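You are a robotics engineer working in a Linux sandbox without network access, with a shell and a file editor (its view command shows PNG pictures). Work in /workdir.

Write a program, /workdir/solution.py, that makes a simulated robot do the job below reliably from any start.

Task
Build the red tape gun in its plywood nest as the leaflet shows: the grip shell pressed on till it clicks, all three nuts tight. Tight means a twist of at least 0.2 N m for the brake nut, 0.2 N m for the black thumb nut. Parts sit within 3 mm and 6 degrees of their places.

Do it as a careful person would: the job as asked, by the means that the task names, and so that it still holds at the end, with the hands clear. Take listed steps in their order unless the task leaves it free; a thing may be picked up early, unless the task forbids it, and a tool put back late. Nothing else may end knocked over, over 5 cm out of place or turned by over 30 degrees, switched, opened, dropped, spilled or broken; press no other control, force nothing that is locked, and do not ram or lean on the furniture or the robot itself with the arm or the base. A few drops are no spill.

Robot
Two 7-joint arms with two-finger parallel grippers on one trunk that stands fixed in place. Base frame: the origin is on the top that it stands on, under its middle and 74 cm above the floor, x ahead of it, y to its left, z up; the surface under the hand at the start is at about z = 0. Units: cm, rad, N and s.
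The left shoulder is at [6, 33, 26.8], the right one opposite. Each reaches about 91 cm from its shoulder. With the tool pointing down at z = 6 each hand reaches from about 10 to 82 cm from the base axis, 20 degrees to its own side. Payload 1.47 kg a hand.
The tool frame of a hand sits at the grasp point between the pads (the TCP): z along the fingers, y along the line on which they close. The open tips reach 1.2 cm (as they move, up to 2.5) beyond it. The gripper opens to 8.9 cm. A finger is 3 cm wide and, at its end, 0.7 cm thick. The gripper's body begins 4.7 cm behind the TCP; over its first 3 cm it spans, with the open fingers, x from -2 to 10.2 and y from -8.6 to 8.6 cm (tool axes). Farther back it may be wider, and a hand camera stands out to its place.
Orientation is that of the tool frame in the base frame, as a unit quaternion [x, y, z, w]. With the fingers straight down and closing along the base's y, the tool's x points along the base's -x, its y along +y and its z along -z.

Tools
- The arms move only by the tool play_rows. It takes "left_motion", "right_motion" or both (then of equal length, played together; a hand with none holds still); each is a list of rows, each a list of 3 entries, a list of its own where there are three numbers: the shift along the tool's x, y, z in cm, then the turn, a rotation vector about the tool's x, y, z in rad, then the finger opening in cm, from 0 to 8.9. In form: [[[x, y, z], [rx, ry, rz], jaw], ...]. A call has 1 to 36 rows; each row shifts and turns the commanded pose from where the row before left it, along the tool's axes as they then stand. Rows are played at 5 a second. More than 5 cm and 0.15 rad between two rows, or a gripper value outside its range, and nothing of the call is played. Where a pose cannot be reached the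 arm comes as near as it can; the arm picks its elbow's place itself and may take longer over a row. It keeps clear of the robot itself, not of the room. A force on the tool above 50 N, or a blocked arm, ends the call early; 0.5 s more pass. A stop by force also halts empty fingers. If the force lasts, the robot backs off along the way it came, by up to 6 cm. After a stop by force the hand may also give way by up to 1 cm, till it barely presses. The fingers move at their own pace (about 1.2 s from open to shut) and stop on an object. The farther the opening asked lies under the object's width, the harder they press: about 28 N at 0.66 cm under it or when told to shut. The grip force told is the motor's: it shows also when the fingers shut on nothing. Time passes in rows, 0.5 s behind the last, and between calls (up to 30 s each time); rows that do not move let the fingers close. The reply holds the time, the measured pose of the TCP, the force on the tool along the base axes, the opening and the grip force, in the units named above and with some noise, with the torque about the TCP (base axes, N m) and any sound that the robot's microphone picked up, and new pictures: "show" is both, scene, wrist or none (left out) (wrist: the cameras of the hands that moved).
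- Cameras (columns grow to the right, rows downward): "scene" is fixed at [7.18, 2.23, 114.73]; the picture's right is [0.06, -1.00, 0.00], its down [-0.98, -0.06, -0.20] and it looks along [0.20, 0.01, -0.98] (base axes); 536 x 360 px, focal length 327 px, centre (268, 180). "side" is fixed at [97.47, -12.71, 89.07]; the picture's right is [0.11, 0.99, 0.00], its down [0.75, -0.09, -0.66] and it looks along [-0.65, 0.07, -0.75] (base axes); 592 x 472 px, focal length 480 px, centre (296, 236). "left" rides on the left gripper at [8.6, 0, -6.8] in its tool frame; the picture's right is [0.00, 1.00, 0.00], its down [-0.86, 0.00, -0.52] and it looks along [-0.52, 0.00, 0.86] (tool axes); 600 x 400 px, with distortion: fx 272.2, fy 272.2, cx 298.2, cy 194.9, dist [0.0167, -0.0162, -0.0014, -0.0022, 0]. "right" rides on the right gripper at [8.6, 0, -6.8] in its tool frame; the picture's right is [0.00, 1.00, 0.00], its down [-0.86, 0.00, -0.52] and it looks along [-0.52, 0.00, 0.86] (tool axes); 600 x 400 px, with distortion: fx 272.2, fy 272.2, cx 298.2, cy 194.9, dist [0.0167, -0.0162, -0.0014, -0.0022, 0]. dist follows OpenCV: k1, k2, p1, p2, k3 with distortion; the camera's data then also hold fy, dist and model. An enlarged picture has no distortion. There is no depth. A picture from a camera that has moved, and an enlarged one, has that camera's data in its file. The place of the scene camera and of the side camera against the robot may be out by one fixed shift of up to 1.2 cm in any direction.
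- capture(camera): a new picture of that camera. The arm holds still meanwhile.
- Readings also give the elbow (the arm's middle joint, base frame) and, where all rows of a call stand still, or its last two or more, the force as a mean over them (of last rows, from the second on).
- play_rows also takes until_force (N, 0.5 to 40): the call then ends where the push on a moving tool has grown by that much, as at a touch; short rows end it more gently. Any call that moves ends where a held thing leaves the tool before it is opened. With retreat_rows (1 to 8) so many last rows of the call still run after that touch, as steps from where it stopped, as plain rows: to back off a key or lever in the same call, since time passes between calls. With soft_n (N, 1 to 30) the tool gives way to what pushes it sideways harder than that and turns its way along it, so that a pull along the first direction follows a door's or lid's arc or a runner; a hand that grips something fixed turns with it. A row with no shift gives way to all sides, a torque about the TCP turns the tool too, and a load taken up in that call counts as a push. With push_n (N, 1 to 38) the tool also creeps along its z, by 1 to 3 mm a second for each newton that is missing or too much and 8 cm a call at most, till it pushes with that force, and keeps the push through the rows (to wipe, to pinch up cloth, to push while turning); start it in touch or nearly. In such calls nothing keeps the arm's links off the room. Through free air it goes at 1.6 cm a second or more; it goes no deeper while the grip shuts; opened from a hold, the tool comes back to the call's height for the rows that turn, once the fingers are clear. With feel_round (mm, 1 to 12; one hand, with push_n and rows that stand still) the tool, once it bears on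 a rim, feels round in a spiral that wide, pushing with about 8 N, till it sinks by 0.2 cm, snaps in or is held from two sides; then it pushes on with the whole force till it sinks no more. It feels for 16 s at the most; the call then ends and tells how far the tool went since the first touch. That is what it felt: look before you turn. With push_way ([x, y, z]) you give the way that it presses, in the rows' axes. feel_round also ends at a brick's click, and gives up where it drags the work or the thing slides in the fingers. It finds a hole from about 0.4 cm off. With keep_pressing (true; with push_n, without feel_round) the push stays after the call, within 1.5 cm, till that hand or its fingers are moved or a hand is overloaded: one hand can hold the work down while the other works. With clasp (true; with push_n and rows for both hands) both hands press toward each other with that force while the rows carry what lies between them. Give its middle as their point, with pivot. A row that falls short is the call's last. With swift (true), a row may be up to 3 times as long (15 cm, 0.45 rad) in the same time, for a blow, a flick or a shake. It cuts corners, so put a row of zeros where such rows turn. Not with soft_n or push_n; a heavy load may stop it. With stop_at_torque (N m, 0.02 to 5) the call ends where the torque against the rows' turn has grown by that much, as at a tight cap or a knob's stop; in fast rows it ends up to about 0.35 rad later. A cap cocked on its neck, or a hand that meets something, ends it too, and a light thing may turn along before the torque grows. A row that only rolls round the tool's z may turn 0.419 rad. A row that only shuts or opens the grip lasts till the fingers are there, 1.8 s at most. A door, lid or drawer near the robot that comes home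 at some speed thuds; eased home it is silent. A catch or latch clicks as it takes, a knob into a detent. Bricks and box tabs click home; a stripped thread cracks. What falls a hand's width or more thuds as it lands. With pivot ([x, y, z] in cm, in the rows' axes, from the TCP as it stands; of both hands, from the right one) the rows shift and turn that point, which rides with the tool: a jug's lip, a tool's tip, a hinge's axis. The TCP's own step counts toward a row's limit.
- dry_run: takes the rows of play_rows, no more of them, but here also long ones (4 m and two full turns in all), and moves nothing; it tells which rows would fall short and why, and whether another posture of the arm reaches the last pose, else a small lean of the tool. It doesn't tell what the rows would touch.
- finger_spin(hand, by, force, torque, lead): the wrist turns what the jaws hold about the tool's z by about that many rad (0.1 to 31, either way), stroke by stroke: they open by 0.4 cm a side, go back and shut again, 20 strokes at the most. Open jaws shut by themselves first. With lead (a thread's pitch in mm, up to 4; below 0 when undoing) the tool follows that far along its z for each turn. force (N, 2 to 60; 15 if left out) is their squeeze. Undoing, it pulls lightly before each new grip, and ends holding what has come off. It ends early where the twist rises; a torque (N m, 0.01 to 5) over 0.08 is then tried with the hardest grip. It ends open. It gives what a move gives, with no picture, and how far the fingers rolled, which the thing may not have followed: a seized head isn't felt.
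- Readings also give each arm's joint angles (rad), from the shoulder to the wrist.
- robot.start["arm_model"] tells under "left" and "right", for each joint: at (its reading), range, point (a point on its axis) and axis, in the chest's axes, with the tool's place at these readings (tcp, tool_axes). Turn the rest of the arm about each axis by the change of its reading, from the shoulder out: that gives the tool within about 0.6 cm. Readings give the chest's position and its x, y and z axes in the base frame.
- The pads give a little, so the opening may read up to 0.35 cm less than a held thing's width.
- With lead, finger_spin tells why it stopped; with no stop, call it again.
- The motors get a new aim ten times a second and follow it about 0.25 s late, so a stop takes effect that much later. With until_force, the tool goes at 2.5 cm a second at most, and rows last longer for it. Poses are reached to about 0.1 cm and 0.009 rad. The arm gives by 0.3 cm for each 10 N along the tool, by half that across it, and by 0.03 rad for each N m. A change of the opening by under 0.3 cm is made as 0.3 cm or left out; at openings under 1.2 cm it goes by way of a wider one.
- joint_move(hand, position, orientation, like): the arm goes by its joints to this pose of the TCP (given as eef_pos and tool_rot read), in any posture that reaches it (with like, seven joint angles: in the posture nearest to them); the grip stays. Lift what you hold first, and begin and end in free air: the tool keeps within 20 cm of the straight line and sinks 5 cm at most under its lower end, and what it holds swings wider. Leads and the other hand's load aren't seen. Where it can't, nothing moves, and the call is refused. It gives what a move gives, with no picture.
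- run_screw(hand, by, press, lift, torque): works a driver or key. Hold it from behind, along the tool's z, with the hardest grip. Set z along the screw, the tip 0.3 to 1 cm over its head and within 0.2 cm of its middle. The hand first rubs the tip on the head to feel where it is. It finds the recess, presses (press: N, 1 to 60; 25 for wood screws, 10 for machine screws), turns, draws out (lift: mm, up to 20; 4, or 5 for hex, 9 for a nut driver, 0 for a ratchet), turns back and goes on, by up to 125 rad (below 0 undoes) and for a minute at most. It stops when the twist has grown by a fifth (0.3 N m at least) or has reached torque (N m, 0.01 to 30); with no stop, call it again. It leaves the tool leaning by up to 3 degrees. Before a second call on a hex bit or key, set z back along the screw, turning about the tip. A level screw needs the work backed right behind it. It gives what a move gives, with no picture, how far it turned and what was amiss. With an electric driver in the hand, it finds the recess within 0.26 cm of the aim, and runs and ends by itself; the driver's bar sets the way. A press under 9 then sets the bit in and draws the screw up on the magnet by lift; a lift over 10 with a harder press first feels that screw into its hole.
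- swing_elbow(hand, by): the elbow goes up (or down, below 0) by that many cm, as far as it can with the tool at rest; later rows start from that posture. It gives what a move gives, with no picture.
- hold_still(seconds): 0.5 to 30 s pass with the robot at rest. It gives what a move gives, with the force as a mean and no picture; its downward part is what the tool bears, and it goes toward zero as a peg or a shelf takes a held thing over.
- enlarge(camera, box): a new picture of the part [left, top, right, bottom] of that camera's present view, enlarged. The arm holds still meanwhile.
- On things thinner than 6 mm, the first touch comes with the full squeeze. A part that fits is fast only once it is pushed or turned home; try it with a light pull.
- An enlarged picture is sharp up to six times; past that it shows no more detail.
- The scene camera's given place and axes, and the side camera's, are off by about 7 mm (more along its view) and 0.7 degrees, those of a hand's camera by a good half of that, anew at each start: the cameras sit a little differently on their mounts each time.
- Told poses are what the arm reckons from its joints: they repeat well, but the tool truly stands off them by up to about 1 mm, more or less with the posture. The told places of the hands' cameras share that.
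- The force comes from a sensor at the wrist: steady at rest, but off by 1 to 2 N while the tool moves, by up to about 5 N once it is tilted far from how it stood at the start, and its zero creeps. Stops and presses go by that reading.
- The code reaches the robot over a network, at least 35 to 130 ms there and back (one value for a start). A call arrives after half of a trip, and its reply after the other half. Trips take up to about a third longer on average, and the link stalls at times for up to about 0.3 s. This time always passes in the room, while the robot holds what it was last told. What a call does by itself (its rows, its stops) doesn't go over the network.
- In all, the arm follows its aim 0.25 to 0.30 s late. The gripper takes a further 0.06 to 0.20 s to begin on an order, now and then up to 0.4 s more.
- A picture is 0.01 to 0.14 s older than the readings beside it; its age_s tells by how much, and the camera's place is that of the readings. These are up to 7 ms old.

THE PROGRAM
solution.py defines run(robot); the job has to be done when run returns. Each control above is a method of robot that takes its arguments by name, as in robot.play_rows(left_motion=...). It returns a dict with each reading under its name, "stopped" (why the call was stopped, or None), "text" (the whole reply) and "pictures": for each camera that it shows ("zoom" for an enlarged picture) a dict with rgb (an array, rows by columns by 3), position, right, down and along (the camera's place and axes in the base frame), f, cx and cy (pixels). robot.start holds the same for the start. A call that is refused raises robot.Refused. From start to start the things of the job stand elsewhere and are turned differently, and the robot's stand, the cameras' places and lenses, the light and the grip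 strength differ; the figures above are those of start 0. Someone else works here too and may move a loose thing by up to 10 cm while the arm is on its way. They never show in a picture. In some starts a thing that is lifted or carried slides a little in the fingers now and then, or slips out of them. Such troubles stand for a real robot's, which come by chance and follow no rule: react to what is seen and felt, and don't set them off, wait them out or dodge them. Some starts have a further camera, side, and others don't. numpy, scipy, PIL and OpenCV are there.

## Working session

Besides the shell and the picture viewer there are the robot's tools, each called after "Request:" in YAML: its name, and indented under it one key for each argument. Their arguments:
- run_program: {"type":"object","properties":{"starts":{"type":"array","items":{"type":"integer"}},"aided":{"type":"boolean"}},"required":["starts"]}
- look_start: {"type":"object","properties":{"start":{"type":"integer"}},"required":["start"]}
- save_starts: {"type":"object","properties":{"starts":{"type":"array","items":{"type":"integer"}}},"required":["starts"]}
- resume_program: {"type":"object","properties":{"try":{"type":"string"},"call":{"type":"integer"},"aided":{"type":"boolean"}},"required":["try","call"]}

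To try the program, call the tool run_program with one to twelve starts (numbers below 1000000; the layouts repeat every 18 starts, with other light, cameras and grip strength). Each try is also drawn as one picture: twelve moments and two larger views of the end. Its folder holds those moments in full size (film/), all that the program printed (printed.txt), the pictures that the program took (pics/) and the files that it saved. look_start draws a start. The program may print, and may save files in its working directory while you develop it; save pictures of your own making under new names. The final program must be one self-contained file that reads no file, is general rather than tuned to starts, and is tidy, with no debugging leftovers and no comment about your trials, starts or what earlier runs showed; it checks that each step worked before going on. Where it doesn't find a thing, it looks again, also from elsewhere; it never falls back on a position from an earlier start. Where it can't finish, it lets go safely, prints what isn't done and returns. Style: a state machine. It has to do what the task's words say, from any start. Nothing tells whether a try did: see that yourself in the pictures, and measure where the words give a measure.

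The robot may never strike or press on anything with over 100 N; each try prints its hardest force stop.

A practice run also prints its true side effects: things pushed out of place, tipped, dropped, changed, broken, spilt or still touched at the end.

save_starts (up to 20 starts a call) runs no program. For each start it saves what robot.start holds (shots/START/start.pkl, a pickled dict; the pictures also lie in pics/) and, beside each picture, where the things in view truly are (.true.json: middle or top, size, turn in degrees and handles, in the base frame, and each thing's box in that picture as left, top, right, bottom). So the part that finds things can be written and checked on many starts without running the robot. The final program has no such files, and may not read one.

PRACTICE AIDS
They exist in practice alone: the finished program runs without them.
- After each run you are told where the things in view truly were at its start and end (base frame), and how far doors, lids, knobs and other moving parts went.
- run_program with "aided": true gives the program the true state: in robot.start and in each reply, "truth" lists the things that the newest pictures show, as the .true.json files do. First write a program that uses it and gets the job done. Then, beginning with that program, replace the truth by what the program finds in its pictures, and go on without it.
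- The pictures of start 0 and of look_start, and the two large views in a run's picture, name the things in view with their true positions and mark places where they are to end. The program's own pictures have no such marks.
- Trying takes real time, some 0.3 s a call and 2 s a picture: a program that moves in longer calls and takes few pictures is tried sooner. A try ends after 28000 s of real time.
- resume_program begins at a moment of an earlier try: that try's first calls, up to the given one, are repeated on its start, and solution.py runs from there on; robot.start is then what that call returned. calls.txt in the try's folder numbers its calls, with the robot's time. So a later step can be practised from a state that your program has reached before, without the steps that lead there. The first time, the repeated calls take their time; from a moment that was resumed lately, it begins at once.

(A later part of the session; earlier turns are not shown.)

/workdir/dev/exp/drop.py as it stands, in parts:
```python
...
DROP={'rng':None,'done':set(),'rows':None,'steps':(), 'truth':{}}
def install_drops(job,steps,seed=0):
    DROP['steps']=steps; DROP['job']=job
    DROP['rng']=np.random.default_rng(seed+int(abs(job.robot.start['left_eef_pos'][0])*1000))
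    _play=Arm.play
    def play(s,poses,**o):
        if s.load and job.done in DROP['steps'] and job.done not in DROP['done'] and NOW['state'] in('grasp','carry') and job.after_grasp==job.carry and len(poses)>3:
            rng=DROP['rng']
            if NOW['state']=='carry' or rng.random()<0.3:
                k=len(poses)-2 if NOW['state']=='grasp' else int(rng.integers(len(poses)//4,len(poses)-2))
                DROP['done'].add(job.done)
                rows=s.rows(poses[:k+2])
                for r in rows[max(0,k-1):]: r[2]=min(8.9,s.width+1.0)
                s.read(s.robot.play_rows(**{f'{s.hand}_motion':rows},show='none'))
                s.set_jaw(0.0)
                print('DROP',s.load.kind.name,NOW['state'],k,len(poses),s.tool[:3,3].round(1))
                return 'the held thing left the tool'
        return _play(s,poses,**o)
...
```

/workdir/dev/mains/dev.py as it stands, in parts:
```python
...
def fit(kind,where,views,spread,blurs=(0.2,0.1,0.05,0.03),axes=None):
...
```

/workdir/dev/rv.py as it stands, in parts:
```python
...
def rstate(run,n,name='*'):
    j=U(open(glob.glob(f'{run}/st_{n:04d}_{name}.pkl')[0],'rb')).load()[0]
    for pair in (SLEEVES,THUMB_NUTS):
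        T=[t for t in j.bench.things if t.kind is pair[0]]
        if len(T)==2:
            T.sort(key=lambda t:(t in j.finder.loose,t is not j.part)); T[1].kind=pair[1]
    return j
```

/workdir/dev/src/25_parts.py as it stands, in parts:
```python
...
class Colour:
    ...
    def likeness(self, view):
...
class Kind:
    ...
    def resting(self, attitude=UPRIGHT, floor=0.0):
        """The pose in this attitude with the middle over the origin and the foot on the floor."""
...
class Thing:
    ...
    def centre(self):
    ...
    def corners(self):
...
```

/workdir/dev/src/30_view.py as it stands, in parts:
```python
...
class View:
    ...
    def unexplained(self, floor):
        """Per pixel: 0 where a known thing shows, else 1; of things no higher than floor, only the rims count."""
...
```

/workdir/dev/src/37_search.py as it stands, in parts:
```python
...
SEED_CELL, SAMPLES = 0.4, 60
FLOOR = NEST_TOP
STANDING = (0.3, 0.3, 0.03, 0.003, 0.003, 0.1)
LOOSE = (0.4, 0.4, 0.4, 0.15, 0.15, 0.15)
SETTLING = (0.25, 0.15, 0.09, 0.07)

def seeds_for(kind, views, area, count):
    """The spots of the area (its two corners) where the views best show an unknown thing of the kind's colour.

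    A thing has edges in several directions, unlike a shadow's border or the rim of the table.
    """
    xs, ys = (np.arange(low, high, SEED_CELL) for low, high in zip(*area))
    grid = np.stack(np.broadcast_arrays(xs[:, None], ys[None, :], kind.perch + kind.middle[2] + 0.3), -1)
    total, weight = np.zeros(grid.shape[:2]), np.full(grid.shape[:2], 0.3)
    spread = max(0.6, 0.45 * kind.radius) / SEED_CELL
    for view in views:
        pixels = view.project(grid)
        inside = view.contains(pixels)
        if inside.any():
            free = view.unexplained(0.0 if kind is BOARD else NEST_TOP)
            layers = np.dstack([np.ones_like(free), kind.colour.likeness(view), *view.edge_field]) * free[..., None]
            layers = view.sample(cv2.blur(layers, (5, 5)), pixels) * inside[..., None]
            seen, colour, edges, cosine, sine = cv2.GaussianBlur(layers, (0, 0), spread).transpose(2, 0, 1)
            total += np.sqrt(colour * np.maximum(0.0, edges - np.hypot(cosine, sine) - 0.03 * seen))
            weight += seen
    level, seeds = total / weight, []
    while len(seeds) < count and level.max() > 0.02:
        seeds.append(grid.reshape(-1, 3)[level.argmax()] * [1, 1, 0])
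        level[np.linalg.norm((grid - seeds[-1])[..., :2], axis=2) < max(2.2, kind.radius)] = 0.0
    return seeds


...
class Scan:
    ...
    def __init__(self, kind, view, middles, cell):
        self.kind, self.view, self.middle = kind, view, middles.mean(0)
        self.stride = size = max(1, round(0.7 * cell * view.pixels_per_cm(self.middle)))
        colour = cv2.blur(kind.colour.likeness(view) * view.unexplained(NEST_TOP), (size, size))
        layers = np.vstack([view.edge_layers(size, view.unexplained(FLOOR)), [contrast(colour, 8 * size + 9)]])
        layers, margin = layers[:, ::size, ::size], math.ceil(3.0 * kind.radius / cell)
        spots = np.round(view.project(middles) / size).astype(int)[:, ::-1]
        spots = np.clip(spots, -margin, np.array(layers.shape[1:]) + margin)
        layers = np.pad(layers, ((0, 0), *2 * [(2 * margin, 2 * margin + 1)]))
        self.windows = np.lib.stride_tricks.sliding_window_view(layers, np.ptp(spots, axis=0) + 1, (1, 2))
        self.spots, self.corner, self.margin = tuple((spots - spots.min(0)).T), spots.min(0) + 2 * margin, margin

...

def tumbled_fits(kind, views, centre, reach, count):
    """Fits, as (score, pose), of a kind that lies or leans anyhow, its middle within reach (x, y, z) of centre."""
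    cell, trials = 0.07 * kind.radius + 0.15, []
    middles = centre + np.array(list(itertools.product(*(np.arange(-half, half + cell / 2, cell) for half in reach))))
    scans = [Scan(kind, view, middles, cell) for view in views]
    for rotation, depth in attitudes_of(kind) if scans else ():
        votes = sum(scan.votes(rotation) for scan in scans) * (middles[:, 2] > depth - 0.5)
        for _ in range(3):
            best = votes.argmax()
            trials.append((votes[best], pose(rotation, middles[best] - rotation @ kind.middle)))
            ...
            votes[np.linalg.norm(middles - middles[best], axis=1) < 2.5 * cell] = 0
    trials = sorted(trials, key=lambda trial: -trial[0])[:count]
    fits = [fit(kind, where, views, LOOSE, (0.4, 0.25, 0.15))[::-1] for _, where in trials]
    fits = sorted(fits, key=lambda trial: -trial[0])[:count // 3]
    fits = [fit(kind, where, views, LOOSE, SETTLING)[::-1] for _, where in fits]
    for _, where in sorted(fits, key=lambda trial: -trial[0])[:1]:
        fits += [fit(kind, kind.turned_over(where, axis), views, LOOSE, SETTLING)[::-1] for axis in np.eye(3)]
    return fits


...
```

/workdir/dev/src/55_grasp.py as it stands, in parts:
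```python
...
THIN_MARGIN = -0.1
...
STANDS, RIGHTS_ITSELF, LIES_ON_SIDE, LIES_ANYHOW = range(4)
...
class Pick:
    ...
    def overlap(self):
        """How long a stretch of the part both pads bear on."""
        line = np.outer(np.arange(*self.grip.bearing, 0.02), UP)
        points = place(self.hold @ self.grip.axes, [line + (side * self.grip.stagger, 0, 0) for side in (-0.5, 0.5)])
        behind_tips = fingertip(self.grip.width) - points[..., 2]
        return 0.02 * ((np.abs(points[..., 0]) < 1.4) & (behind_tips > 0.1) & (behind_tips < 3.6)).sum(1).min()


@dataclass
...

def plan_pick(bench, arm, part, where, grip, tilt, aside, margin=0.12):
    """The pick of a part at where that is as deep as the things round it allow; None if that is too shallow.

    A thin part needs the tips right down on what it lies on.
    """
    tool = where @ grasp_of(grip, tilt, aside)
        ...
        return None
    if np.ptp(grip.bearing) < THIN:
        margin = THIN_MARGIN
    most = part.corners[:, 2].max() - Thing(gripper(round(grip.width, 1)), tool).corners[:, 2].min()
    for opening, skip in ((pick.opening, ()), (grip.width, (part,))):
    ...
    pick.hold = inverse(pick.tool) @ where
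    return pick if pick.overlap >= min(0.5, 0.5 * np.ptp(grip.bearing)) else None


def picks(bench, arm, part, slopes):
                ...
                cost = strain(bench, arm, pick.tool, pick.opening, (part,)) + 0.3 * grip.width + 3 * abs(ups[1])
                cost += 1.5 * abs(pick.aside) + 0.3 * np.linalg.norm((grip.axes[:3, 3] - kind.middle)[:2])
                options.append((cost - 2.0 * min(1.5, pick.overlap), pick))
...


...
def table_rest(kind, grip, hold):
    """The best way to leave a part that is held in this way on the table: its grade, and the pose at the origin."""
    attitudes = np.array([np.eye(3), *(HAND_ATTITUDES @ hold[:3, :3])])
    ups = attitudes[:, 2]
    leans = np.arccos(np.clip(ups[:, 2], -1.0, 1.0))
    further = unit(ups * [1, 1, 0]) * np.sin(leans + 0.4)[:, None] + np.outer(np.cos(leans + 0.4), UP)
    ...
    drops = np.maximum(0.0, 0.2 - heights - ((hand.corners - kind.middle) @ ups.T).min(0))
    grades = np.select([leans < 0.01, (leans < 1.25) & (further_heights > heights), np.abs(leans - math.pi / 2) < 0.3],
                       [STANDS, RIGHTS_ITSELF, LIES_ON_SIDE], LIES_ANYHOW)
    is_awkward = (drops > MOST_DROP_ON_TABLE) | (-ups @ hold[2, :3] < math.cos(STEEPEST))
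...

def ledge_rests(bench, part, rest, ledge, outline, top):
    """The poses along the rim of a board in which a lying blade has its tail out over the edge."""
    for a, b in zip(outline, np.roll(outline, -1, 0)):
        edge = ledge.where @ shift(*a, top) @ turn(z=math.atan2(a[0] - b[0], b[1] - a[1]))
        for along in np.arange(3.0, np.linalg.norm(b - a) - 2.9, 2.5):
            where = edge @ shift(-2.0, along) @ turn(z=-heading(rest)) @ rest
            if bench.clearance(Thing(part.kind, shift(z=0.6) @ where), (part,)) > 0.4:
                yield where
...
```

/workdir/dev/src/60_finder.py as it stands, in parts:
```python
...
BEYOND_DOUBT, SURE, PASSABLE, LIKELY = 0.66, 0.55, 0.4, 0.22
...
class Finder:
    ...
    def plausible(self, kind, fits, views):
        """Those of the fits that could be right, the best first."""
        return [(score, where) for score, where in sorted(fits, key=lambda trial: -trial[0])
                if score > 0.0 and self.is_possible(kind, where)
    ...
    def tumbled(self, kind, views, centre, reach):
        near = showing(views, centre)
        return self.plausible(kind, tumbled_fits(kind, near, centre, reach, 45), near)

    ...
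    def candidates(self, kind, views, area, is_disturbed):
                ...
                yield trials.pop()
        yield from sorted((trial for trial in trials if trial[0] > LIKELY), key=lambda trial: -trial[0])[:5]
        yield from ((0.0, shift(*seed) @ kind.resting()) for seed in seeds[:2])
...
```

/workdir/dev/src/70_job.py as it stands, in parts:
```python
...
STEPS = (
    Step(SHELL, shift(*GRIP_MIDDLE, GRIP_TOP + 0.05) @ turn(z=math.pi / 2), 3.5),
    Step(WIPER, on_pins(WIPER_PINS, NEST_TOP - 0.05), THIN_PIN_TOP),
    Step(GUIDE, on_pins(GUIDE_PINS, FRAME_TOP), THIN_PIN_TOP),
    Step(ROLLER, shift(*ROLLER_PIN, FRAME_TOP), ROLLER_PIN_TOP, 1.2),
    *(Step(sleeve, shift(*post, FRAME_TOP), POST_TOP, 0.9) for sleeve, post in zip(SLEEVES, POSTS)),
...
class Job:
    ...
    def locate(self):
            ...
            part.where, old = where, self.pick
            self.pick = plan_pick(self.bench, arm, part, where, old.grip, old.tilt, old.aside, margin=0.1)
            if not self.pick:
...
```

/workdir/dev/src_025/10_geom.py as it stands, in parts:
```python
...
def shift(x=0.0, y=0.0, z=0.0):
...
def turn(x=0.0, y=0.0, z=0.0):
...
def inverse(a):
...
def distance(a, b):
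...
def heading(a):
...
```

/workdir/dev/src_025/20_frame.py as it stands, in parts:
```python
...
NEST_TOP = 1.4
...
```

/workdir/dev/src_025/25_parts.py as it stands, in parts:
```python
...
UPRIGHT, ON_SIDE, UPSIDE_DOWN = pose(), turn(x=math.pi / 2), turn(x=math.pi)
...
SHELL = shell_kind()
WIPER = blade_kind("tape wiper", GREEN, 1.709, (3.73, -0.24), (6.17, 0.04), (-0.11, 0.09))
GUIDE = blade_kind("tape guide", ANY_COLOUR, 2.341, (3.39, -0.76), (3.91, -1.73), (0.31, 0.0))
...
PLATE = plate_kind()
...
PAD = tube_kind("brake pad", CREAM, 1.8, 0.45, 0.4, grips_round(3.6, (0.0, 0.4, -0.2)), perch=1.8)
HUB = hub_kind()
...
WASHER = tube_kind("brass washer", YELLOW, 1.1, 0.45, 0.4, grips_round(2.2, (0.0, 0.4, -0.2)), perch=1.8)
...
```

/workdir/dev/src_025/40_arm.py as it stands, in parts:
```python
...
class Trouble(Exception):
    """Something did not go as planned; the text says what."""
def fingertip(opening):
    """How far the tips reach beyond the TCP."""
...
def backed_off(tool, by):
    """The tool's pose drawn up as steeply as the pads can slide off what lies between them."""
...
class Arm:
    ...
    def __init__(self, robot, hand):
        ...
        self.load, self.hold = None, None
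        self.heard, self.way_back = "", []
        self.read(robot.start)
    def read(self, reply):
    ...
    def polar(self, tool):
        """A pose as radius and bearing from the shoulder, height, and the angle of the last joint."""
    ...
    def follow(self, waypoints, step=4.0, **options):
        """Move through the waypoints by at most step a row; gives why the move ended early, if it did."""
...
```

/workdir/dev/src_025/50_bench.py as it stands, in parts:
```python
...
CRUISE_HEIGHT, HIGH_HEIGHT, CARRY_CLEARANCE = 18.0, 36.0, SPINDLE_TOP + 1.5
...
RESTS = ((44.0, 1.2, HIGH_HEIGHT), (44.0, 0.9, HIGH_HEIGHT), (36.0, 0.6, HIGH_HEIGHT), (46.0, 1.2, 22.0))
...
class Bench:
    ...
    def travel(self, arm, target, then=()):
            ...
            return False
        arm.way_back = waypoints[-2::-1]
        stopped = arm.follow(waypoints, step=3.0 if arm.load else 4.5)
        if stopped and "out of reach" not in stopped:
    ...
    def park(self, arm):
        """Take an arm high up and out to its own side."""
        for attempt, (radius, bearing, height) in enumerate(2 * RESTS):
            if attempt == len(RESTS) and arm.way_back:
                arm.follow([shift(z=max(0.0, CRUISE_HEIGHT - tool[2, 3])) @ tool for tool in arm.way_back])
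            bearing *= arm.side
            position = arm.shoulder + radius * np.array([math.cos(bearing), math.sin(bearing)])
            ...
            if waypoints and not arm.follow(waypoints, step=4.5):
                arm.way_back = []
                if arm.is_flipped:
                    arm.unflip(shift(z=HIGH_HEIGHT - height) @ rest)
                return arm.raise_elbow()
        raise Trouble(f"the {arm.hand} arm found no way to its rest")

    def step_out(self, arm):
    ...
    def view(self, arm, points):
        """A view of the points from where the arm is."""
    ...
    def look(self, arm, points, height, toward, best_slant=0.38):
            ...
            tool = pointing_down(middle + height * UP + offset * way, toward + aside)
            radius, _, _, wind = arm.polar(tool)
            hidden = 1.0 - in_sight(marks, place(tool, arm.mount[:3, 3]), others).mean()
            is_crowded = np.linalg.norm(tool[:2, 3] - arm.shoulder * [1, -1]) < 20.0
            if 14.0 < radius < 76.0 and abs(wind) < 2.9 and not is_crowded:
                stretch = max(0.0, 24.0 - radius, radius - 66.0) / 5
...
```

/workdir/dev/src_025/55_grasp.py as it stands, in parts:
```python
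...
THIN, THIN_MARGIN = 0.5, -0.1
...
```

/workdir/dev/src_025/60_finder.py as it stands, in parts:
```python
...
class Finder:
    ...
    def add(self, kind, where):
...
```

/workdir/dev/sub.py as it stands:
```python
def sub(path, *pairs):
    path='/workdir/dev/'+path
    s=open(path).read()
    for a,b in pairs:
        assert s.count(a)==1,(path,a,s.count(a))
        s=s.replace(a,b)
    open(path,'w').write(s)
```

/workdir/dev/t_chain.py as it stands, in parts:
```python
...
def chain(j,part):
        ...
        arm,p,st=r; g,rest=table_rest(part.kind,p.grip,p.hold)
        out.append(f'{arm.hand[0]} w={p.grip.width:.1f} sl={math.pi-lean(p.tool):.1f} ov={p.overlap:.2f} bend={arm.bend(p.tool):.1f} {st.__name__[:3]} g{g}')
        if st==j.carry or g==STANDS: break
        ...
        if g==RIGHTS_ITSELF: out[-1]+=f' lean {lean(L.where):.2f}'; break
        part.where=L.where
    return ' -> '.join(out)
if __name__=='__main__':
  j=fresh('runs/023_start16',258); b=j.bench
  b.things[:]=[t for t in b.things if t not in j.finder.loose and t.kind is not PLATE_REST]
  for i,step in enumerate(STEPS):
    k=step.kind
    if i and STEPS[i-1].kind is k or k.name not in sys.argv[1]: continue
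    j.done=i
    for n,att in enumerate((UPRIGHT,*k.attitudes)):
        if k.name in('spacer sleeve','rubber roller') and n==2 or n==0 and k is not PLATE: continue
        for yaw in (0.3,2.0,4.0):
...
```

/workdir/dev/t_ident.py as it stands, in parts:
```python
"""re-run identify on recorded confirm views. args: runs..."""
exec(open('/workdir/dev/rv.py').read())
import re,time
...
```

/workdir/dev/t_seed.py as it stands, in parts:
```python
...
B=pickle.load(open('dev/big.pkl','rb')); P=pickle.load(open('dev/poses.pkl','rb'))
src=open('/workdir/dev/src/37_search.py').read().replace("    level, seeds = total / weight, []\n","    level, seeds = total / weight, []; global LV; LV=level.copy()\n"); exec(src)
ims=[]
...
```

```bash
cd /workdir/dev; cat > /tmp/e3.py <<'E'
from sub import sub
sub('src/55_grasp.py',
('''def plan_pick(bench, arm, part, where, grip, tilt, aside, margin=0.12):
    """The pick of a part at where that is as deep as the things round it allow; None if that is too shallow.

    A thin part needs the tips right down on what it lies on.
    """''','''def plan_pick(bench, arm, part, where, grip, tilt, aside, caution=1.0):
    """The pick of a part at where that is as deep as the things round it allow; None if that is too shallow.

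    A part that is thin or lies on its side needs the tips right down on what it lies on.
    """'''),
('''    if np.ptp(grip.bearing) < THIN:
        margin = THIN_MARGIN
''','''    margin = THIN_MARGIN if np.ptp(grip.bearing) < THIN else 0.12 * caution
'''),
('''    return pick if pick.overlap >= min(0.5, 0.5 * np.ptp(grip.bearing)) else None
''','''    if margin > 0.0 and abs(where[2, 2]) < 0.5 and pick.overlap < 1.2:
        pick.tool = backed_off(pick.tool, -min(margin + 0.04, distance(pick.tool, tool)))
        pick.hold = inverse(pick.tool) @ where
    least = min(0.5, 0.5 * np.ptp(grip.bearing)) + 0.6 * abs(grip.stagger)
    return pick if pick.overlap >= caution * least else None
'''),
('''                cost += 1.5 * abs(pick.aside) + 0.3''','''                cost += 2.0 * abs(grip.stagger)
                cost += 1.5 * abs(pick.aside) + 0.3'''),
('''    grades = np.select([leans < 0.01, (leans < 1.25) & (further_heights > heights), np.abs(leans - math.pi / 2) < 0.3],
''','''    is_on_side = (np.abs(leans - math.pi / 2) < 0.3) & (ups @ kind.bad_side < 0.45 - np.linalg.norm(kind.bad_side) * 0.9)
    grades = np.select([leans < 0.01, (leans < 1.25) & (further_heights > heights), is_on_side],
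'''),
('''    """The poses along the rim of a board in which a lying blade has its tail out over the edge."""''',
 '''    """The poses along the rim of a board in which a lying blade has one end out over the edge."""'''),
('''        for along in np.arange(3.0, np.linalg.norm(b - a) - 2.9, 2.5):
            where = edge @ shift(-2.0, along) @ turn(z=-heading(rest)) @ rest
''','''        for along in np.arange(3.0, np.linalg.norm(b - a) - 2.9, 2.5):
            where = edge @ shift(-1.9, along) @ turn(z=math.pi * (part.kind is GUIDE) - heading(rest)) @ rest
'''))
s=open('src/55_grasp.py').read()
s=s.replace("    is_on_side = (np.abs(leans - math.pi / 2) < 0.3) & (ups @ kind.bad_side < 0.45 - np.linalg.norm(kind.bad_side) * 0.9)\n",
"    is_on_side = (np.abs(leans - math.pi / 2) < 0.3) & ((ups[:, 1] < -0.45) | (kind is not GUIDE))\n")
s=s.replace('''its grade, and the pose at the origin."""''','''its grade, and the pose at the origin.

    The guide can be stood up only from the side on which it has its tail in the air.
    """''')
open('src/55_grasp.py','w').write(s)
sub('src/70_job.py',('old.grip, old.tilt, old.aside, margin=0.1)','old.grip, old.tilt, old.aside, caution=0.75)'))
sub('src/60_finder.py',
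('''        """Those of the fits that could be right, the best first."""
        return [(score, where) for''','''        """Those of the fits that could be right, the best first; one view alone counts for less."""
        return [(score * (1.0 if len(views) > 1 else 0.75), where) for'''),
(''' in sorted(fits, key=lambda trial: -trial[0])
                if score > 0.0 and self''',''' in best_first(fits)
                if score > 0.0 and self'''),
('''yield from sorted((trial for trial in trials if trial[0] > LIKELY), key=lambda trial: -trial[0])[:5]''',
 '''yield from (trial for trial in best_first(trials)[:5] if trial[0] > LIKELY)'''))
sub('src/37_search.py',
('''    trials = sorted(trials, key=lambda trial: -trial[0])[:count]
    fits = [fit(kind, where, views, LOOSE, (0.4, 0.25, 0.15))[::-1] for _, where in trials]
    fits = sorted(fits, key=lambda trial: -trial[0])[:count // 3]
    fits = [fit(kind, where, views, LOOSE, SETTLING)[::-1] for _, where in fits]
    for _, where in sorted(fits, key=lambda trial: -trial[0])[:1]:
''','''    fits = [fit(kind, where, views, LOOSE, (0.4, 0.25, 0.15))[::-1] for _, where in best_first(trials)[:45]]
    fits = [fit(kind, where, views, LOOSE, SETTLING)[::-1] for _, where in best_first(fits)[:15]]
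    for _, where in best_first(fits)[:1]:
'''),
('def tumbled_fits(kind, views, centre, reach, count):','def tumbled_fits(kind, views, centre, reach):'),
('''def seeds_for(''','''def best_first(trials):
    return sorted(trials, key=lambda trial: -trial[0])


def seeds_for('''),
('FLOOR = NEST_TOP\n',''),('view.unexplained(FLOOR)','free'),
('''        colour = cv2.blur(kind.colour.likeness(view) * view.unexplained(NEST_TOP), (size, size))
''','''        free = view.unexplained(NEST_TOP)
        colour = cv2.blur(kind.colour.likeness(view) * free, (size, size))
'''))
sub('src/60_finder.py',('tumbled_fits(kind, near, centre, reach, 45)','tumbled_fits(kind, near, centre, reach)'))
# arms
sub('src/40_arm.py',('self.heard, self.way_back = "", []','self.heard, self.ways_back = "", []'))
sub('src/50_bench.py',
('        arm.way_back = waypoints[-2::-1]\n','        arm.ways_back = [*arm.ways_back[-3:], waypoints[-2::-1]]\n'),
('''        """Take an arm high up and out to its own side."""
        for attempt, (radius, bearing, height) in enumerate(2 * RESTS):
            if attempt == len(RESTS) and arm.way_back:
                arm.follow([shift(z=max(0.0, CRUISE_HEIGHT - tool[2, 3])) @ tool for tool in arm.way_back])
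''','''        """Take an arm high up and out to its own side, if need be by first going back the way it came."""
        for radius, bearing, height in RESTS:
'''),
('''                arm.way_back = []
''','''                arm.ways_back = []
'''),
('''        raise Trouble(f"the {arm.hand} arm found no way to its rest")
''','''        if not arm.ways_back:
            raise Trouble(f"the {arm.hand} arm found no way to its rest")
        arm.follow([shift(z=max(0.0, CRUISE_HEIGHT - tool[2, 3])) @ tool for tool in arm.ways_back.pop()])
        return self.park(arm)
'''),
('            radius, _, _, wind = arm.polar(tool)\n','            radius, bearing, _, wind = arm.polar(tool)\n'),
('if 14.0 < radius < 76.0 and abs(wind) < 2.9 and not is_crowded:','if 14.0 < radius < 76.0 and abs(bearing) < 2.1 and abs(wind) < 2.9 and not is_crowded:'))
E
PYTHONPATH=. python /tmp/e3.py; cd ..; python - <<'E'
s=open('dev/t_chain.py').read()
s=s.replace("for n,att in enumerate((UPRIGHT,*k.attitudes)):\n        if k.name in('spacer sleeve','rubber roller') and n==2 or n==0 and k is not PLATE: continue",
"ATT={WIPER:(ON_SIDE@turn(z=-.11),inverse(ON_SIDE)@turn(z=.09),UPSIDE_DOWN),GUIDE:(ON_SIDE@turn(z=.31),inverse(ON_SIDE),UPSIDE_DOWN),SHELL:(UPSIDE_DOWN,ON_SIDE),PLATE:(UPRIGHT,UPSIDE_DOWN),HUB:(turn(x=2.9),turn(x=1.79)),PAD:(UPRIGHT,),WASHER:(UPRIGHT,)}\n    for n,att in enumerate(ATT.get(k,(ON_SIDE,UPSIDE_DOWN) if 'nut' in k.name else (ON_SIDE,))):")
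s=s.replace("if i and STEPS[i-1].kind is k or","if i and STEPS[i-1].kind.name==k.name or")
s=s.replace("f'{arm.hand[0]} w={p.grip.width:.1f}","f'{arm.hand[0]} w={p.grip.width:.2f}")
s=s.replace("        part.where=L.where\n","""        part.where=L.where
        if part.kind is GUIDE and g==LIES_ON_SIDE:
            out[-1]+=f' upy={L.where[2,1]:.2f}'
            if L.where[2,1]>-0.98: part.where=shift(*part.centre[:2])@turn(z=math.atan2(L.where[1,2],L.where[0,2])-math.pi/2)@GUIDE.resting(inverse(ON_SIDE),part.corners[:,2].min())
""")
open('dev/t_chain.py','w').write(s)
s=open('dev/rv.py').read()
s=s.replace("    for pair in (SLEEVES,THUMB_NUTS):","    for a in j.bench.arms: a.__dict__.setdefault('ways_back',[])\n    for pair in (SLEEVES,THUMB_NUTS):")
open('dev/rv.py','w').write(s)
E
(python dev/t_chain.py "tape wiper,spacer sleeve,brake spring,brake nut,grip shell" > /tmp/a.txt 2>&1 &); timeout 500 python dev/t_chain.py "tape guide"; cat /tmp/a.txt
```

```text
tape guide 0 lean=1.57 yaw=0.3: r w=5.00 sl=0.0 ov=1.04 bend=0.4 set g3 @[14.   8.8  0.5] 6s -> r w=5.00 sl=0.0 ov=1.04 bend=0.5 set g3 @[ 47.  -27.2   0.5] 9s -> r w=5.00 sl=0.0 ov=1.04 bend=0.5 set g3 @[14.   8.8  0.5] 6s -> r w=5.00 sl=0.0 ov=1.04 bend=0.5 set g3 @[ 47.  -27.2   0.5] 9s -> r w=5.00 sl=0.0 ov=1.04 bend=0.5 set g3 @[14.   8.8  0.5] 6s
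tape guide 0 lean=1.57 yaw=2.0: r w=5.00 sl=0.0 ov=1.02 bend=0.4 set g3 @[14.   8.8  0.5] 5s -> r w=5.00 sl=0.0 ov=1.02 bend=0.5 set g3 @[ 47.  -27.2   0.5] 6s -> r w=5.00 sl=0.0 ov=1.02 bend=0.5 set g3 @[14.   8.8  0.5] 3s -> r w=5.00 sl=0.0 ov=1.02 bend=0.5 set g3 @[ 47.  -27.2   0.5] 5s -> r w=5.00 sl=0.0 ov=1.02 bend=0.5 set g3 @[14.   8.8  0.5] 3s
tape guide 0 lean=1.57 yaw=4.0: r w=5.00 sl=0.0 ov=1.02 bend=0.4 set g3 @[14.   8.8  0.5] 5s -> r w=5.00 sl=0.0 ov=1.02 bend=0.5 set g3 @[ 47.  -27.2   0.5] 6s -> r w=5.00 sl=0.0 ov=1.02 bend=0.5 set g3 @[14.   8.8  0.5] 3s -> r w=5.00 sl=0.0 ov=1.02 bend=0.5 set g3 @[ 47.  -27.2   0.5] 5s -> r w=5.00 sl=0.0 ov=1.02 bend=0.5 set g3 @[14.   8.8  0.5] 3s
tape guide 1 lean=1.57 yaw=0.3: r w=4.54 sl=0.3 ov=1.62 bend=0.3 set g1 @[ 47.  -27.2   2.8] 3s lean 0.28
tape guide 1 lean=1.57 yaw=2.0: l w=4.54 sl=0.3 ov=1.62 bend=1.1 set g1 @[14.  -9.2  2.8] 2s lean 0.28
tape guide 1 lean=1.57 yaw=4.0: r w=4.54 sl=0.3 ov=1.62 bend=0.7 set g1 @[ 47.  -27.2   2.8] 4s lean 0.28
tape guide 2 lean=3.14 yaw=0.3: r w=4.91 sl=0.3 ov=3.66 bend=0.2 set g2 @[ 47.  -27.2   2. ] 34s upy=-0.89 -> r w=4.54 sl=0.3 ov=1.62 bend=0.6 set g1 @[ 47.  -27.2   2.8] 2s lean 0.28
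tape guide 2 lean=3.14 yaw=2.0: r w=4.91 sl=0.3 ov=3.66 bend=0.0 set g2 @[ 47.  -27.2   2. ] 34s upy=-0.89 -> r w=4.54 sl=0.3 ov=1.62 bend=0.6 set g1 @[ 47.  -27.2   2.8] 3s lean 0.28
tape guide 2 lean=3.14 yaw=4.0: r w=4.91 sl=0.3 ov=3.66 bend=0.7 set g2 @[ 47.  -27.2   2. ] 33s upy=-0.89 -> r w=4.54 sl=0.3 ov=1.62 bend=0.6 set g1 @[ 47.  -27.2   2.8] 3s lean 0.28
grip shell 0 lean=3.14 yaw=0.3: r w=3.40 sl=0.3 ov=1.08 bend=0.8 set g2 @[ 47.  -30.2   5.4] 39s -> r w=1.75 sl=0.3 ov=3.00 bend=0.8 set g1 @[ 47.  -30.2   3.1] 6s lean 0.77
grip shell 0 lean=3.14 yaw=2.0: r w=3.40 sl=1.0 ov=1.32 bend=0.6 set g1 @[ 47.  -30.2   5.7] 4s lean 1.19
grip shell 0 lean=3.14 yaw=4.0: r w=3.40 sl=0.3 ov=1.08 bend=0.7 set g2 @[ 47.  -30.2   5.4] 25s -> r w=1.75 sl=0.3 ov=3.00 bend=0.8 set g1 @[ 47.  -30.2   3.1] 5s lean 0.77
grip shell 1 lean=1.57 yaw=0.3: r w=1.75 sl=0.0 ov=2.90 bend=0.4 set g1 @[ 47.  -30.2   2.2] 2s lean 0.97
grip shell 1 lean=1.57 yaw=2.0: r w=1.75 sl=0.0 ov=2.90 bend=0.4 set g1 @[ 47.  -30.2   2.2] 4s lean 0.97
grip shell 1 lean=1.57 yaw=4.0: r w=1.75 sl=0.0 ov=2.90 bend=0.4 set g1 @[ 47.  -30.2   2.2] 5s lean 0.97
tape wiper 0 lean=1.57 yaw=0.3: r w=5.00 sl=0.0 ov=1.02 bend=0.3 set g2 @[39.4 11.4  1.8] 7s -> l w=6.80 sl=0.8 ov=1.18 bend=1.4 set g0
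tape wiper 0 lean=1.57 yaw=2.0: r w=5.00 sl=0.0 ov=1.00 bend=0.4 set g2 @[24.5 -9.7  1.8] 6s -> l w=6.80 sl=0.8 ov=1.62 bend=0.5 set g0
tape wiper 0 lean=1.57 yaw=4.0: r w=5.00 sl=0.0 ov=1.00 bend=0.4 set g2 @[24.5 -9.7  1.8] 7s -> l w=6.80 sl=0.8 ov=1.62 bend=0.5 set g0
tape wiper 1 lean=1.57 yaw=0.3: r w=5.00 sl=0.0 ov=1.02 bend=0.3 set g2 @[35.8 15.6  1.8] 4s -> l w=6.80 sl=0.8 ov=1.22 bend=-0.9 set g0
tape wiper 1 lean=1.57 yaw=2.0: r w=5.00 sl=0.0 ov=1.00 bend=0.4 set g2 @[29.9 25.6  1.3] 3s -> l w=6.80 sl=0.8 ov=1.18 bend=1.3 set g0
tape wiper 1 lean=1.57 yaw=4.0: r w=5.00 sl=0.0 ov=1.00 bend=0.4 set g2 @[29.9 25.6  1.3] 4s -> l w=6.80 sl=0.8 ov=1.18 bend=1.3 set g0
tape wiper 2 lean=3.14 yaw=0.3: r w=1.10 sl=0.3 ov=3.66 bend=0.8 set g2 @[ 47.  -27.2   3.9] 11s -> r w=1.10 sl=0.3 ov=2.42 bend=0.6 set g1 @[ 47.  -27.2   3.8] 1s lean 0.65
tape wiper 2 lean=3.14 yaw=2.0: r w=1.10 sl=0.3 ov=3.66 bend=0.6 set g2 @[ 47.  -27.2   3.7] 16s -> r w=1.10 sl=0.5 ov=2.42 bend=1.1 set g1 @[ 47.  -27.2   3.9] 1s lean 0.58
tape wiper 2 lean=3.14 yaw=4.0: r w=1.10 sl=0.3 ov=3.66 bend=0.7 set g2 @[ 47.  -27.2   3.7] 18s -> r w=1.10 sl=0.5 ov=2.42 bend=1.1 set g1 @[ 47.  -27.2   3.9] 1s lean 0.58
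spacer sleeve 0 lean=1.57 yaw=0.3: r w=1.30 sl=0.8 ov=1.08 bend=0.6 set g0
spacer sleeve 0 lean=1.57 yaw=2.0: r w=1.30 sl=0.6 ov=1.16 bend=1.1 set g0
```

```bash
cd /workdir/dev; cat > /tmp/e4.py <<'E'
from sub import sub
sub('src/55_grasp.py',
('''        """How long a stretch of the part both pads bear on."""
''','''        """How long a stretch of the part both pads bear on; a staggered grip twists it off their rims."""
'''),
('''        behind_tips = fingertip(self.grip.width) - points[..., 2]
        return 0.02 * ((np.abs(points[..., 0]) < 1.4) & (behind_tips > 0.1) & (behind_tips < 3.6)).sum(1).min()
''','''        behind_tips = fingertip(self.grip.width) - points[..., 2]
        from_rim = np.min([1.5 - np.abs(points[..., 0]), behind_tips, 3.7 - behind_tips], axis=0)
        return 0.02 * (from_rim > 0.1 + 0.4 * abs(self.grip.stagger)).sum(1).min()
'''),
('''    least = min(0.5, 0.5 * np.ptp(grip.bearing)) + 0.6 * abs(grip.stagger)
    return pick if pick.overlap >= caution * least else None
''','''    return pick if pick.overlap >= caution * min(0.5, 0.5 * np.ptp(grip.bearing)) else None
'''),
('((ups[:, 1] < -0.45) | (kind is not GUIDE))','((ups @ (0.3, 0.95, 0.0) < 0.0) | (kind is not GUIDE))'))
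E
PYTHONPATH=. python /tmp/e4.py; cd ..; sed -i 's/if L.where\[2,1\]>-0.98: part.where=shift(\*part.centre\[:2\])@turn(z=math.atan2(L.where\[1,2\],L.where\[0,2\])-math.pi\/2)/if L.where[2,1]>-0.98: part.where=shift(*part.centre[:2])@turn(z=math.atan2(L.where[1,2],L.where[0,2])-math.pi\/2)/' dev/t_chain.py; tail -8 /tmp/a.txt; timeout 550 python dev/t_chain.py "tape guide"
```

```text
brake spring 0 lean=1.57 yaw=2.0: r w=1.36 sl=0.6 ov=1.18 bend=1.1 car g2
brake spring 0 lean=1.57 yaw=4.0: r w=1.36 sl=0.8 ov=0.72 bend=1.2 car g1
brake nut 0 lean=1.57 yaw=0.3: r w=2.58 sl=0.8 ov=1.18 bend=0.9 car g1
brake nut 0 lean=1.57 yaw=2.0: r w=2.58 sl=0.6 ov=0.90 bend=1.1 set g0
brake nut 0 lean=1.57 yaw=4.0: r w=2.58 sl=0.6 ov=0.90 bend=-0.1 set g0
brake nut 1 lean=3.14 yaw=0.3: r w=2.58 sl=0.3 ov=0.54 bend=0.8 set g2 @[14.   8.8  1.3] 22s -> r w=2.58 sl=0.0 ov=1.18 bend=0.5 set g1 @[14.   8.8  1.2] 7s lean 1.00
brake nut 1 lean=3.14 yaw=2.0: r w=2.58 sl=0.3 ov=0.54 bend=0.8 set g2 @[14.   8.8  1.3] 22s -> r w=2.58 sl=0.0 ov=1.18 bend=0.5 set g1 @[14.   8.8  1.2] 7s lean 1.00
brake nut 1 lean=3.14 yaw=4.0: r w=2.58 sl=0.3 ov=0.54 bend=0.8 set g2 @[14.   8.8  1.3] 22s -> r w=2.58 sl=0.0 ov=1.18 bend=0.5 set g1 @[14.   8.8  1.2] 7s lean 1.00
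tape guide 0 lean=1.57 yaw=0.3: r w=5.00 sl=0.6 ov=0.82 bend=1.1 set g2 @[ 47.  -27.2   2.4] 3s upy=-0.34 -> r w=5.00 sl=0.0 ov=1.00 bend=0.5 set g2 @[24.5 -9.7  2.6] 6s upy=-1.00 -> l w=4.81 sl=0.8 ov=1.28 bend=0.6 set g0
tape guide 0 lean=1.57 yaw=2.0: r w=5.00 sl=0.6 ov=0.82 bend=0.3 set g2 @[ 47.  -27.2   2.4] 3s upy=-0.34 -> r w=5.00 sl=0.0 ov=1.00 bend=0.5 set g2 @[24.5 -9.7  2.6] 6s upy=-1.00 -> l w=4.81 sl=0.8 ov=1.28 bend=0.6 set g0
tape guide 0 lean=1.57 yaw=4.0: r w=5.00 sl=0.6 ov=0.70 bend=1.0 set g2 @[ 47.  -27.2   2.5] 5s upy=0.27 -> r w=5.00 sl=0.0 ov=1.00 bend=0.5 set g2 @[24.5 -9.7  2.6] 7s upy=-1.00 -> l w=4.81 sl=0.8 ov=1.28 bend=0.6 set g0
tape guide 1 lean=1.57 yaw=0.3: r w=5.00 sl=0.0 ov=1.00 bend=0.3 set g2 @[24.5 -9.7  2.6] 6s upy=-1.00 -> l w=4.81 sl=0.8 ov=1.28 bend=0.6 set g0
tape guide 1 lean=1.57 yaw=2.0: r w=5.00 sl=0.0 ov=0.98 bend=0.4 set g2 @[39.4  6.4  2.6] 4s upy=-1.00 -> l w=4.91 sl=0.9 ov=1.06 bend=1.7 set g0
tape guide 1 lean=1.57 yaw=4.0: r w=5.00 sl=0.0 ov=1.00 bend=0.4 set g2 @[39.4  6.4  2.6] 6s upy=-1.00 -> l w=4.91 sl=0.9 ov=1.06 bend=1.7 set g0
tape guide 2 lean=3.14 yaw=0.3: r w=1.10 sl=0.3 ov=3.04 bend=0.8 set g2 @[ 47.  -27.2   3. ] 14s upy=-0.39 -> r w=5.00 sl=0.0 ov=1.00 bend=0.5 set g2 @[24.5 -9.7  2.6] 6s upy=-1.00 -> l w=4.81 sl=0.8 ov=1.28 bend=0.6 set g0
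tape guide 2 lean=3.14 yaw=2.0: r w=1.10 sl=0.3 ov=3.66 bend=0.6 set g2 @[ 47.  -27.2   2.3] 19s upy=-0.39 -> r w=5.00 sl=0.0 ov=0.98 bend=0.5 set g2 @[39.4  6.4  2.6] 5s upy=-1.00 -> l w=4.91 sl=0.9 ov=1.06 bend=1.7 set g0
tape guide 2 lean=3.14 yaw=4.0: r w=1.10 sl=0.3 ov=3.66 bend=0.7 set g2 @[ 47.  -27.2   2.3] 20s upy=-0.39 -> r w=5.00 sl=0.0 ov=0.98 bend=0.5 set g2 @[39.4  6.4  2.6] 5s upy=-1.00 -> l w=4.91 sl=0.9 ov=1.06 bend=1.7 set g0
```

```bash
cd /workdir; for d in runs/01[3-9]_* runs/02[0-5]_*; do f=$d/out.txt; [ -f $f ] || f=$d/printed.txt; awk -v d=$d '/^\[[0-9]+ t=/{st=$0} /^DROP/{drop=1} /^TROUBLE.*(left the tool|not between)/{ if(!drop) print d, substr(st,1,60), "|", substr($0,9,90); drop=0}' $f; done | cut -c1-190; for d in runs/01[6-9]_* runs/02[0-4]_*; do echo -n "$d:$(grep -c next_part $d/out.txt) "; done
```

```text
runs/016_start1 [433 t=1011.0 cpu=152] grasp black thumb nut | the black thumb nut is not between the fingers
runs/016_start1 [463 t=1073.6 cpu=156] grasp black thumb nut | the black thumb nut is not between the fingers
runs/016_start1 [490 t=1132.2 cpu=159] grasp black thumb nut | the black thumb nut is not between the fingers
runs/016_start1 [515 t=1182.4 cpu=162] grasp black thumb nut | the black thumb nut is not between the fingers
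runs/016_start4 [283 t=499.3 cpu=124] grasp tape wiper | the left arm was stopped on its way: stopped in row 6 (left hand): the held thing left the
runs/019_start3 [248 t=477.9 cpu=64] grasp tape guide | tape guide grasp the right arm was stopped on its way: stopped in row 6 (right hand): the 
runs/019_start6 [339 t=594.1 cpu=57] carry grip shell | grip shell carry the right arm was stopped on its way: stopped in row 20 (right hand): the
runs/020_start8 [595 t=1286.9 cpu=138] carry brake pad | brake pad carry the right arm was stopped on its way: stopped in row 13 (right hand): the 
runs/020_start8 [826 t=1646.4 cpu=165] grasp brass washer | brass washer grasp the right arm was stopped on its way: stopped in row 6 (right hand): th
runs/020_start8 [859 t=1702.1 cpu=169] carry brass washer | brass washer carry the right arm was stopped on its way: stopped in row 15 (right hand): t
runs/022_start1  | 0.15 the brass washer is not between the fingers
runs/022_start1  | 0.15 the brake pad is not between the fingers
runs/022_start1  | 0.05 the brake pad is not between the fingers
runs/023_start6 [780 t=1536.9 cpu=134] grasp tape hub | tape hub grasp the tape hub is not between the fingers
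runs/023_start9 [622 t=1329.6 cpu=114] grasp tape hub | tape hub grasp the tape hub is not between the fingers
runs/024_start13 [215 t=445.3 cpu=66] carry grip shell | grip shell carry the right arm was stopped on its way: stopped in row 21 (right hand): the
runs/025_start2 [293 t=531.4 cpu=65] set_down grip shell | grip shell set_down the right arm was stopped on its way: stopped in row 21 (right hand): 
runs/025_start2 [1033 t=2588.8 cpu=1507] grasp tape guide | tape guide grasp the tape guide is not between the fingers
runs/025_start4 [2412 t=5165.4 cpu=2941] grasp tape guide | tape guide grasp the tape guide is not between the fingers
runs/025_start4 [2445 t=5232.5 cpu=2958] set_down tape guide | tape guide set_down the left arm was stopped on its way: stopped in row 11 (left hand): th
runs/025_start4 [2506 t=5422.0 cpu=3073] grasp tape guide | tape guide grasp the left arm was stopped on its way: stopped in row 5 (left hand): the he
runs/025_start4 [2535 t=5511.2 cpu=3137] grasp tape guide | tape guide grasp the left arm was stopped on its way: stopped in row 4 (left hand): the he
runs/025_start4 [2564 t=5594.2 cpu=3176] grasp tape guide | tape guide grasp the left arm was stopped on its way: stopped in row 5 (left hand): the he
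runs/025_start4 [2746 t=6070.3 cpu=3418] set_down tape guide | tape guide set_down the left arm was stopped on its way: stopped in row 35 (left hand): th
runs/025_start4 [2774 t=6179.9 cpu=3480] grasp tape guide | tape guide grasp the left arm was stopped on its way: stopped in row 6 (left hand): the he
runs/025_start5 [464 t=991.3 cpu=281] grasp tape guide | tape guide grasp the left arm was stopped on its way: stopped in row 4 (left hand): the he
runs/025_start5 [503 t=1114.1 cpu=354] grasp tape guide | tape guide grasp the left arm was stopped on its way: stopped in row 4 (left hand): the he
runs/025_start5 [606 t=1433.4 cpu=539] grasp tape guide | tape guide grasp the left arm was stopped on its way: stopped in row 6 (left hand): the he
runs/025_start5 [641 t=1523.5 cpu=568] grasp tape guide | tape guide grasp the left arm was stopped on its way: stopped in row 5 (left hand): the he
runs/025_start5 [836 t=1955.0 cpu=685] set_down spacer sleeve | spacer sleeve set_down the right arm was stopped on its way: stopped in row 23 (right hand
runs/016_start1:0 runs/016_start2:0 runs/016_start3:0 runs/016_start4:0 runs/016_start5:0 runs/016_start8:0 runs/017_start4:0 runs/018_start4:0 runs/019_start1:0 runs/019_start3:2 runs/019_start6:0 runs/019_start8:14 runs/020_start1:15 runs/020_start3:15 runs/020_start6:2 runs/020_start8:13 runs/021_start6: runs/022_start1:0 runs/023_start16:1 runs/023_start6:15 runs/023_start7:2 runs/023_start9:15 runs/024_start13:0 runs/024_start14:15 runs/024_start16:15 runs/024_start7:15 grep: runs/021_start6/out.txt: No such file or directory
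```

```bash
cd /workdir; python - <<'E'
s=open('dev/exp/drop.py').read()
s=s.replace("DROP['steps']=steps; DROP['job']=job","DROP['left']=dict(steps); DROP['job']=job")
s=s.replace("job.done in DROP['steps'] and job.done not in DROP['done']","DROP['left'].get(job.done,0)>0")
s=s.replace("DROP['done'].add(job.done)","DROP['left'][job.done]-=1; job.troubles=4; job.approaches=0")
s=s.replace("rng.random()<0.3","rng.random()<0.15")
open('dev/exp/drop.py','w').write(s)
E
python dev/build.py dev extra=dev/exp/drop.py patch='install_drops(job,{0:3,1:2,2:2,3:1})' stop='job.done>=4'; awk 'length>120' dev/src/*.py; python -m pyflakes <(cat dev/src/*.py) 2>&1 | head
```

```text
2392 lines
python3.13: No module named pyflakes
```

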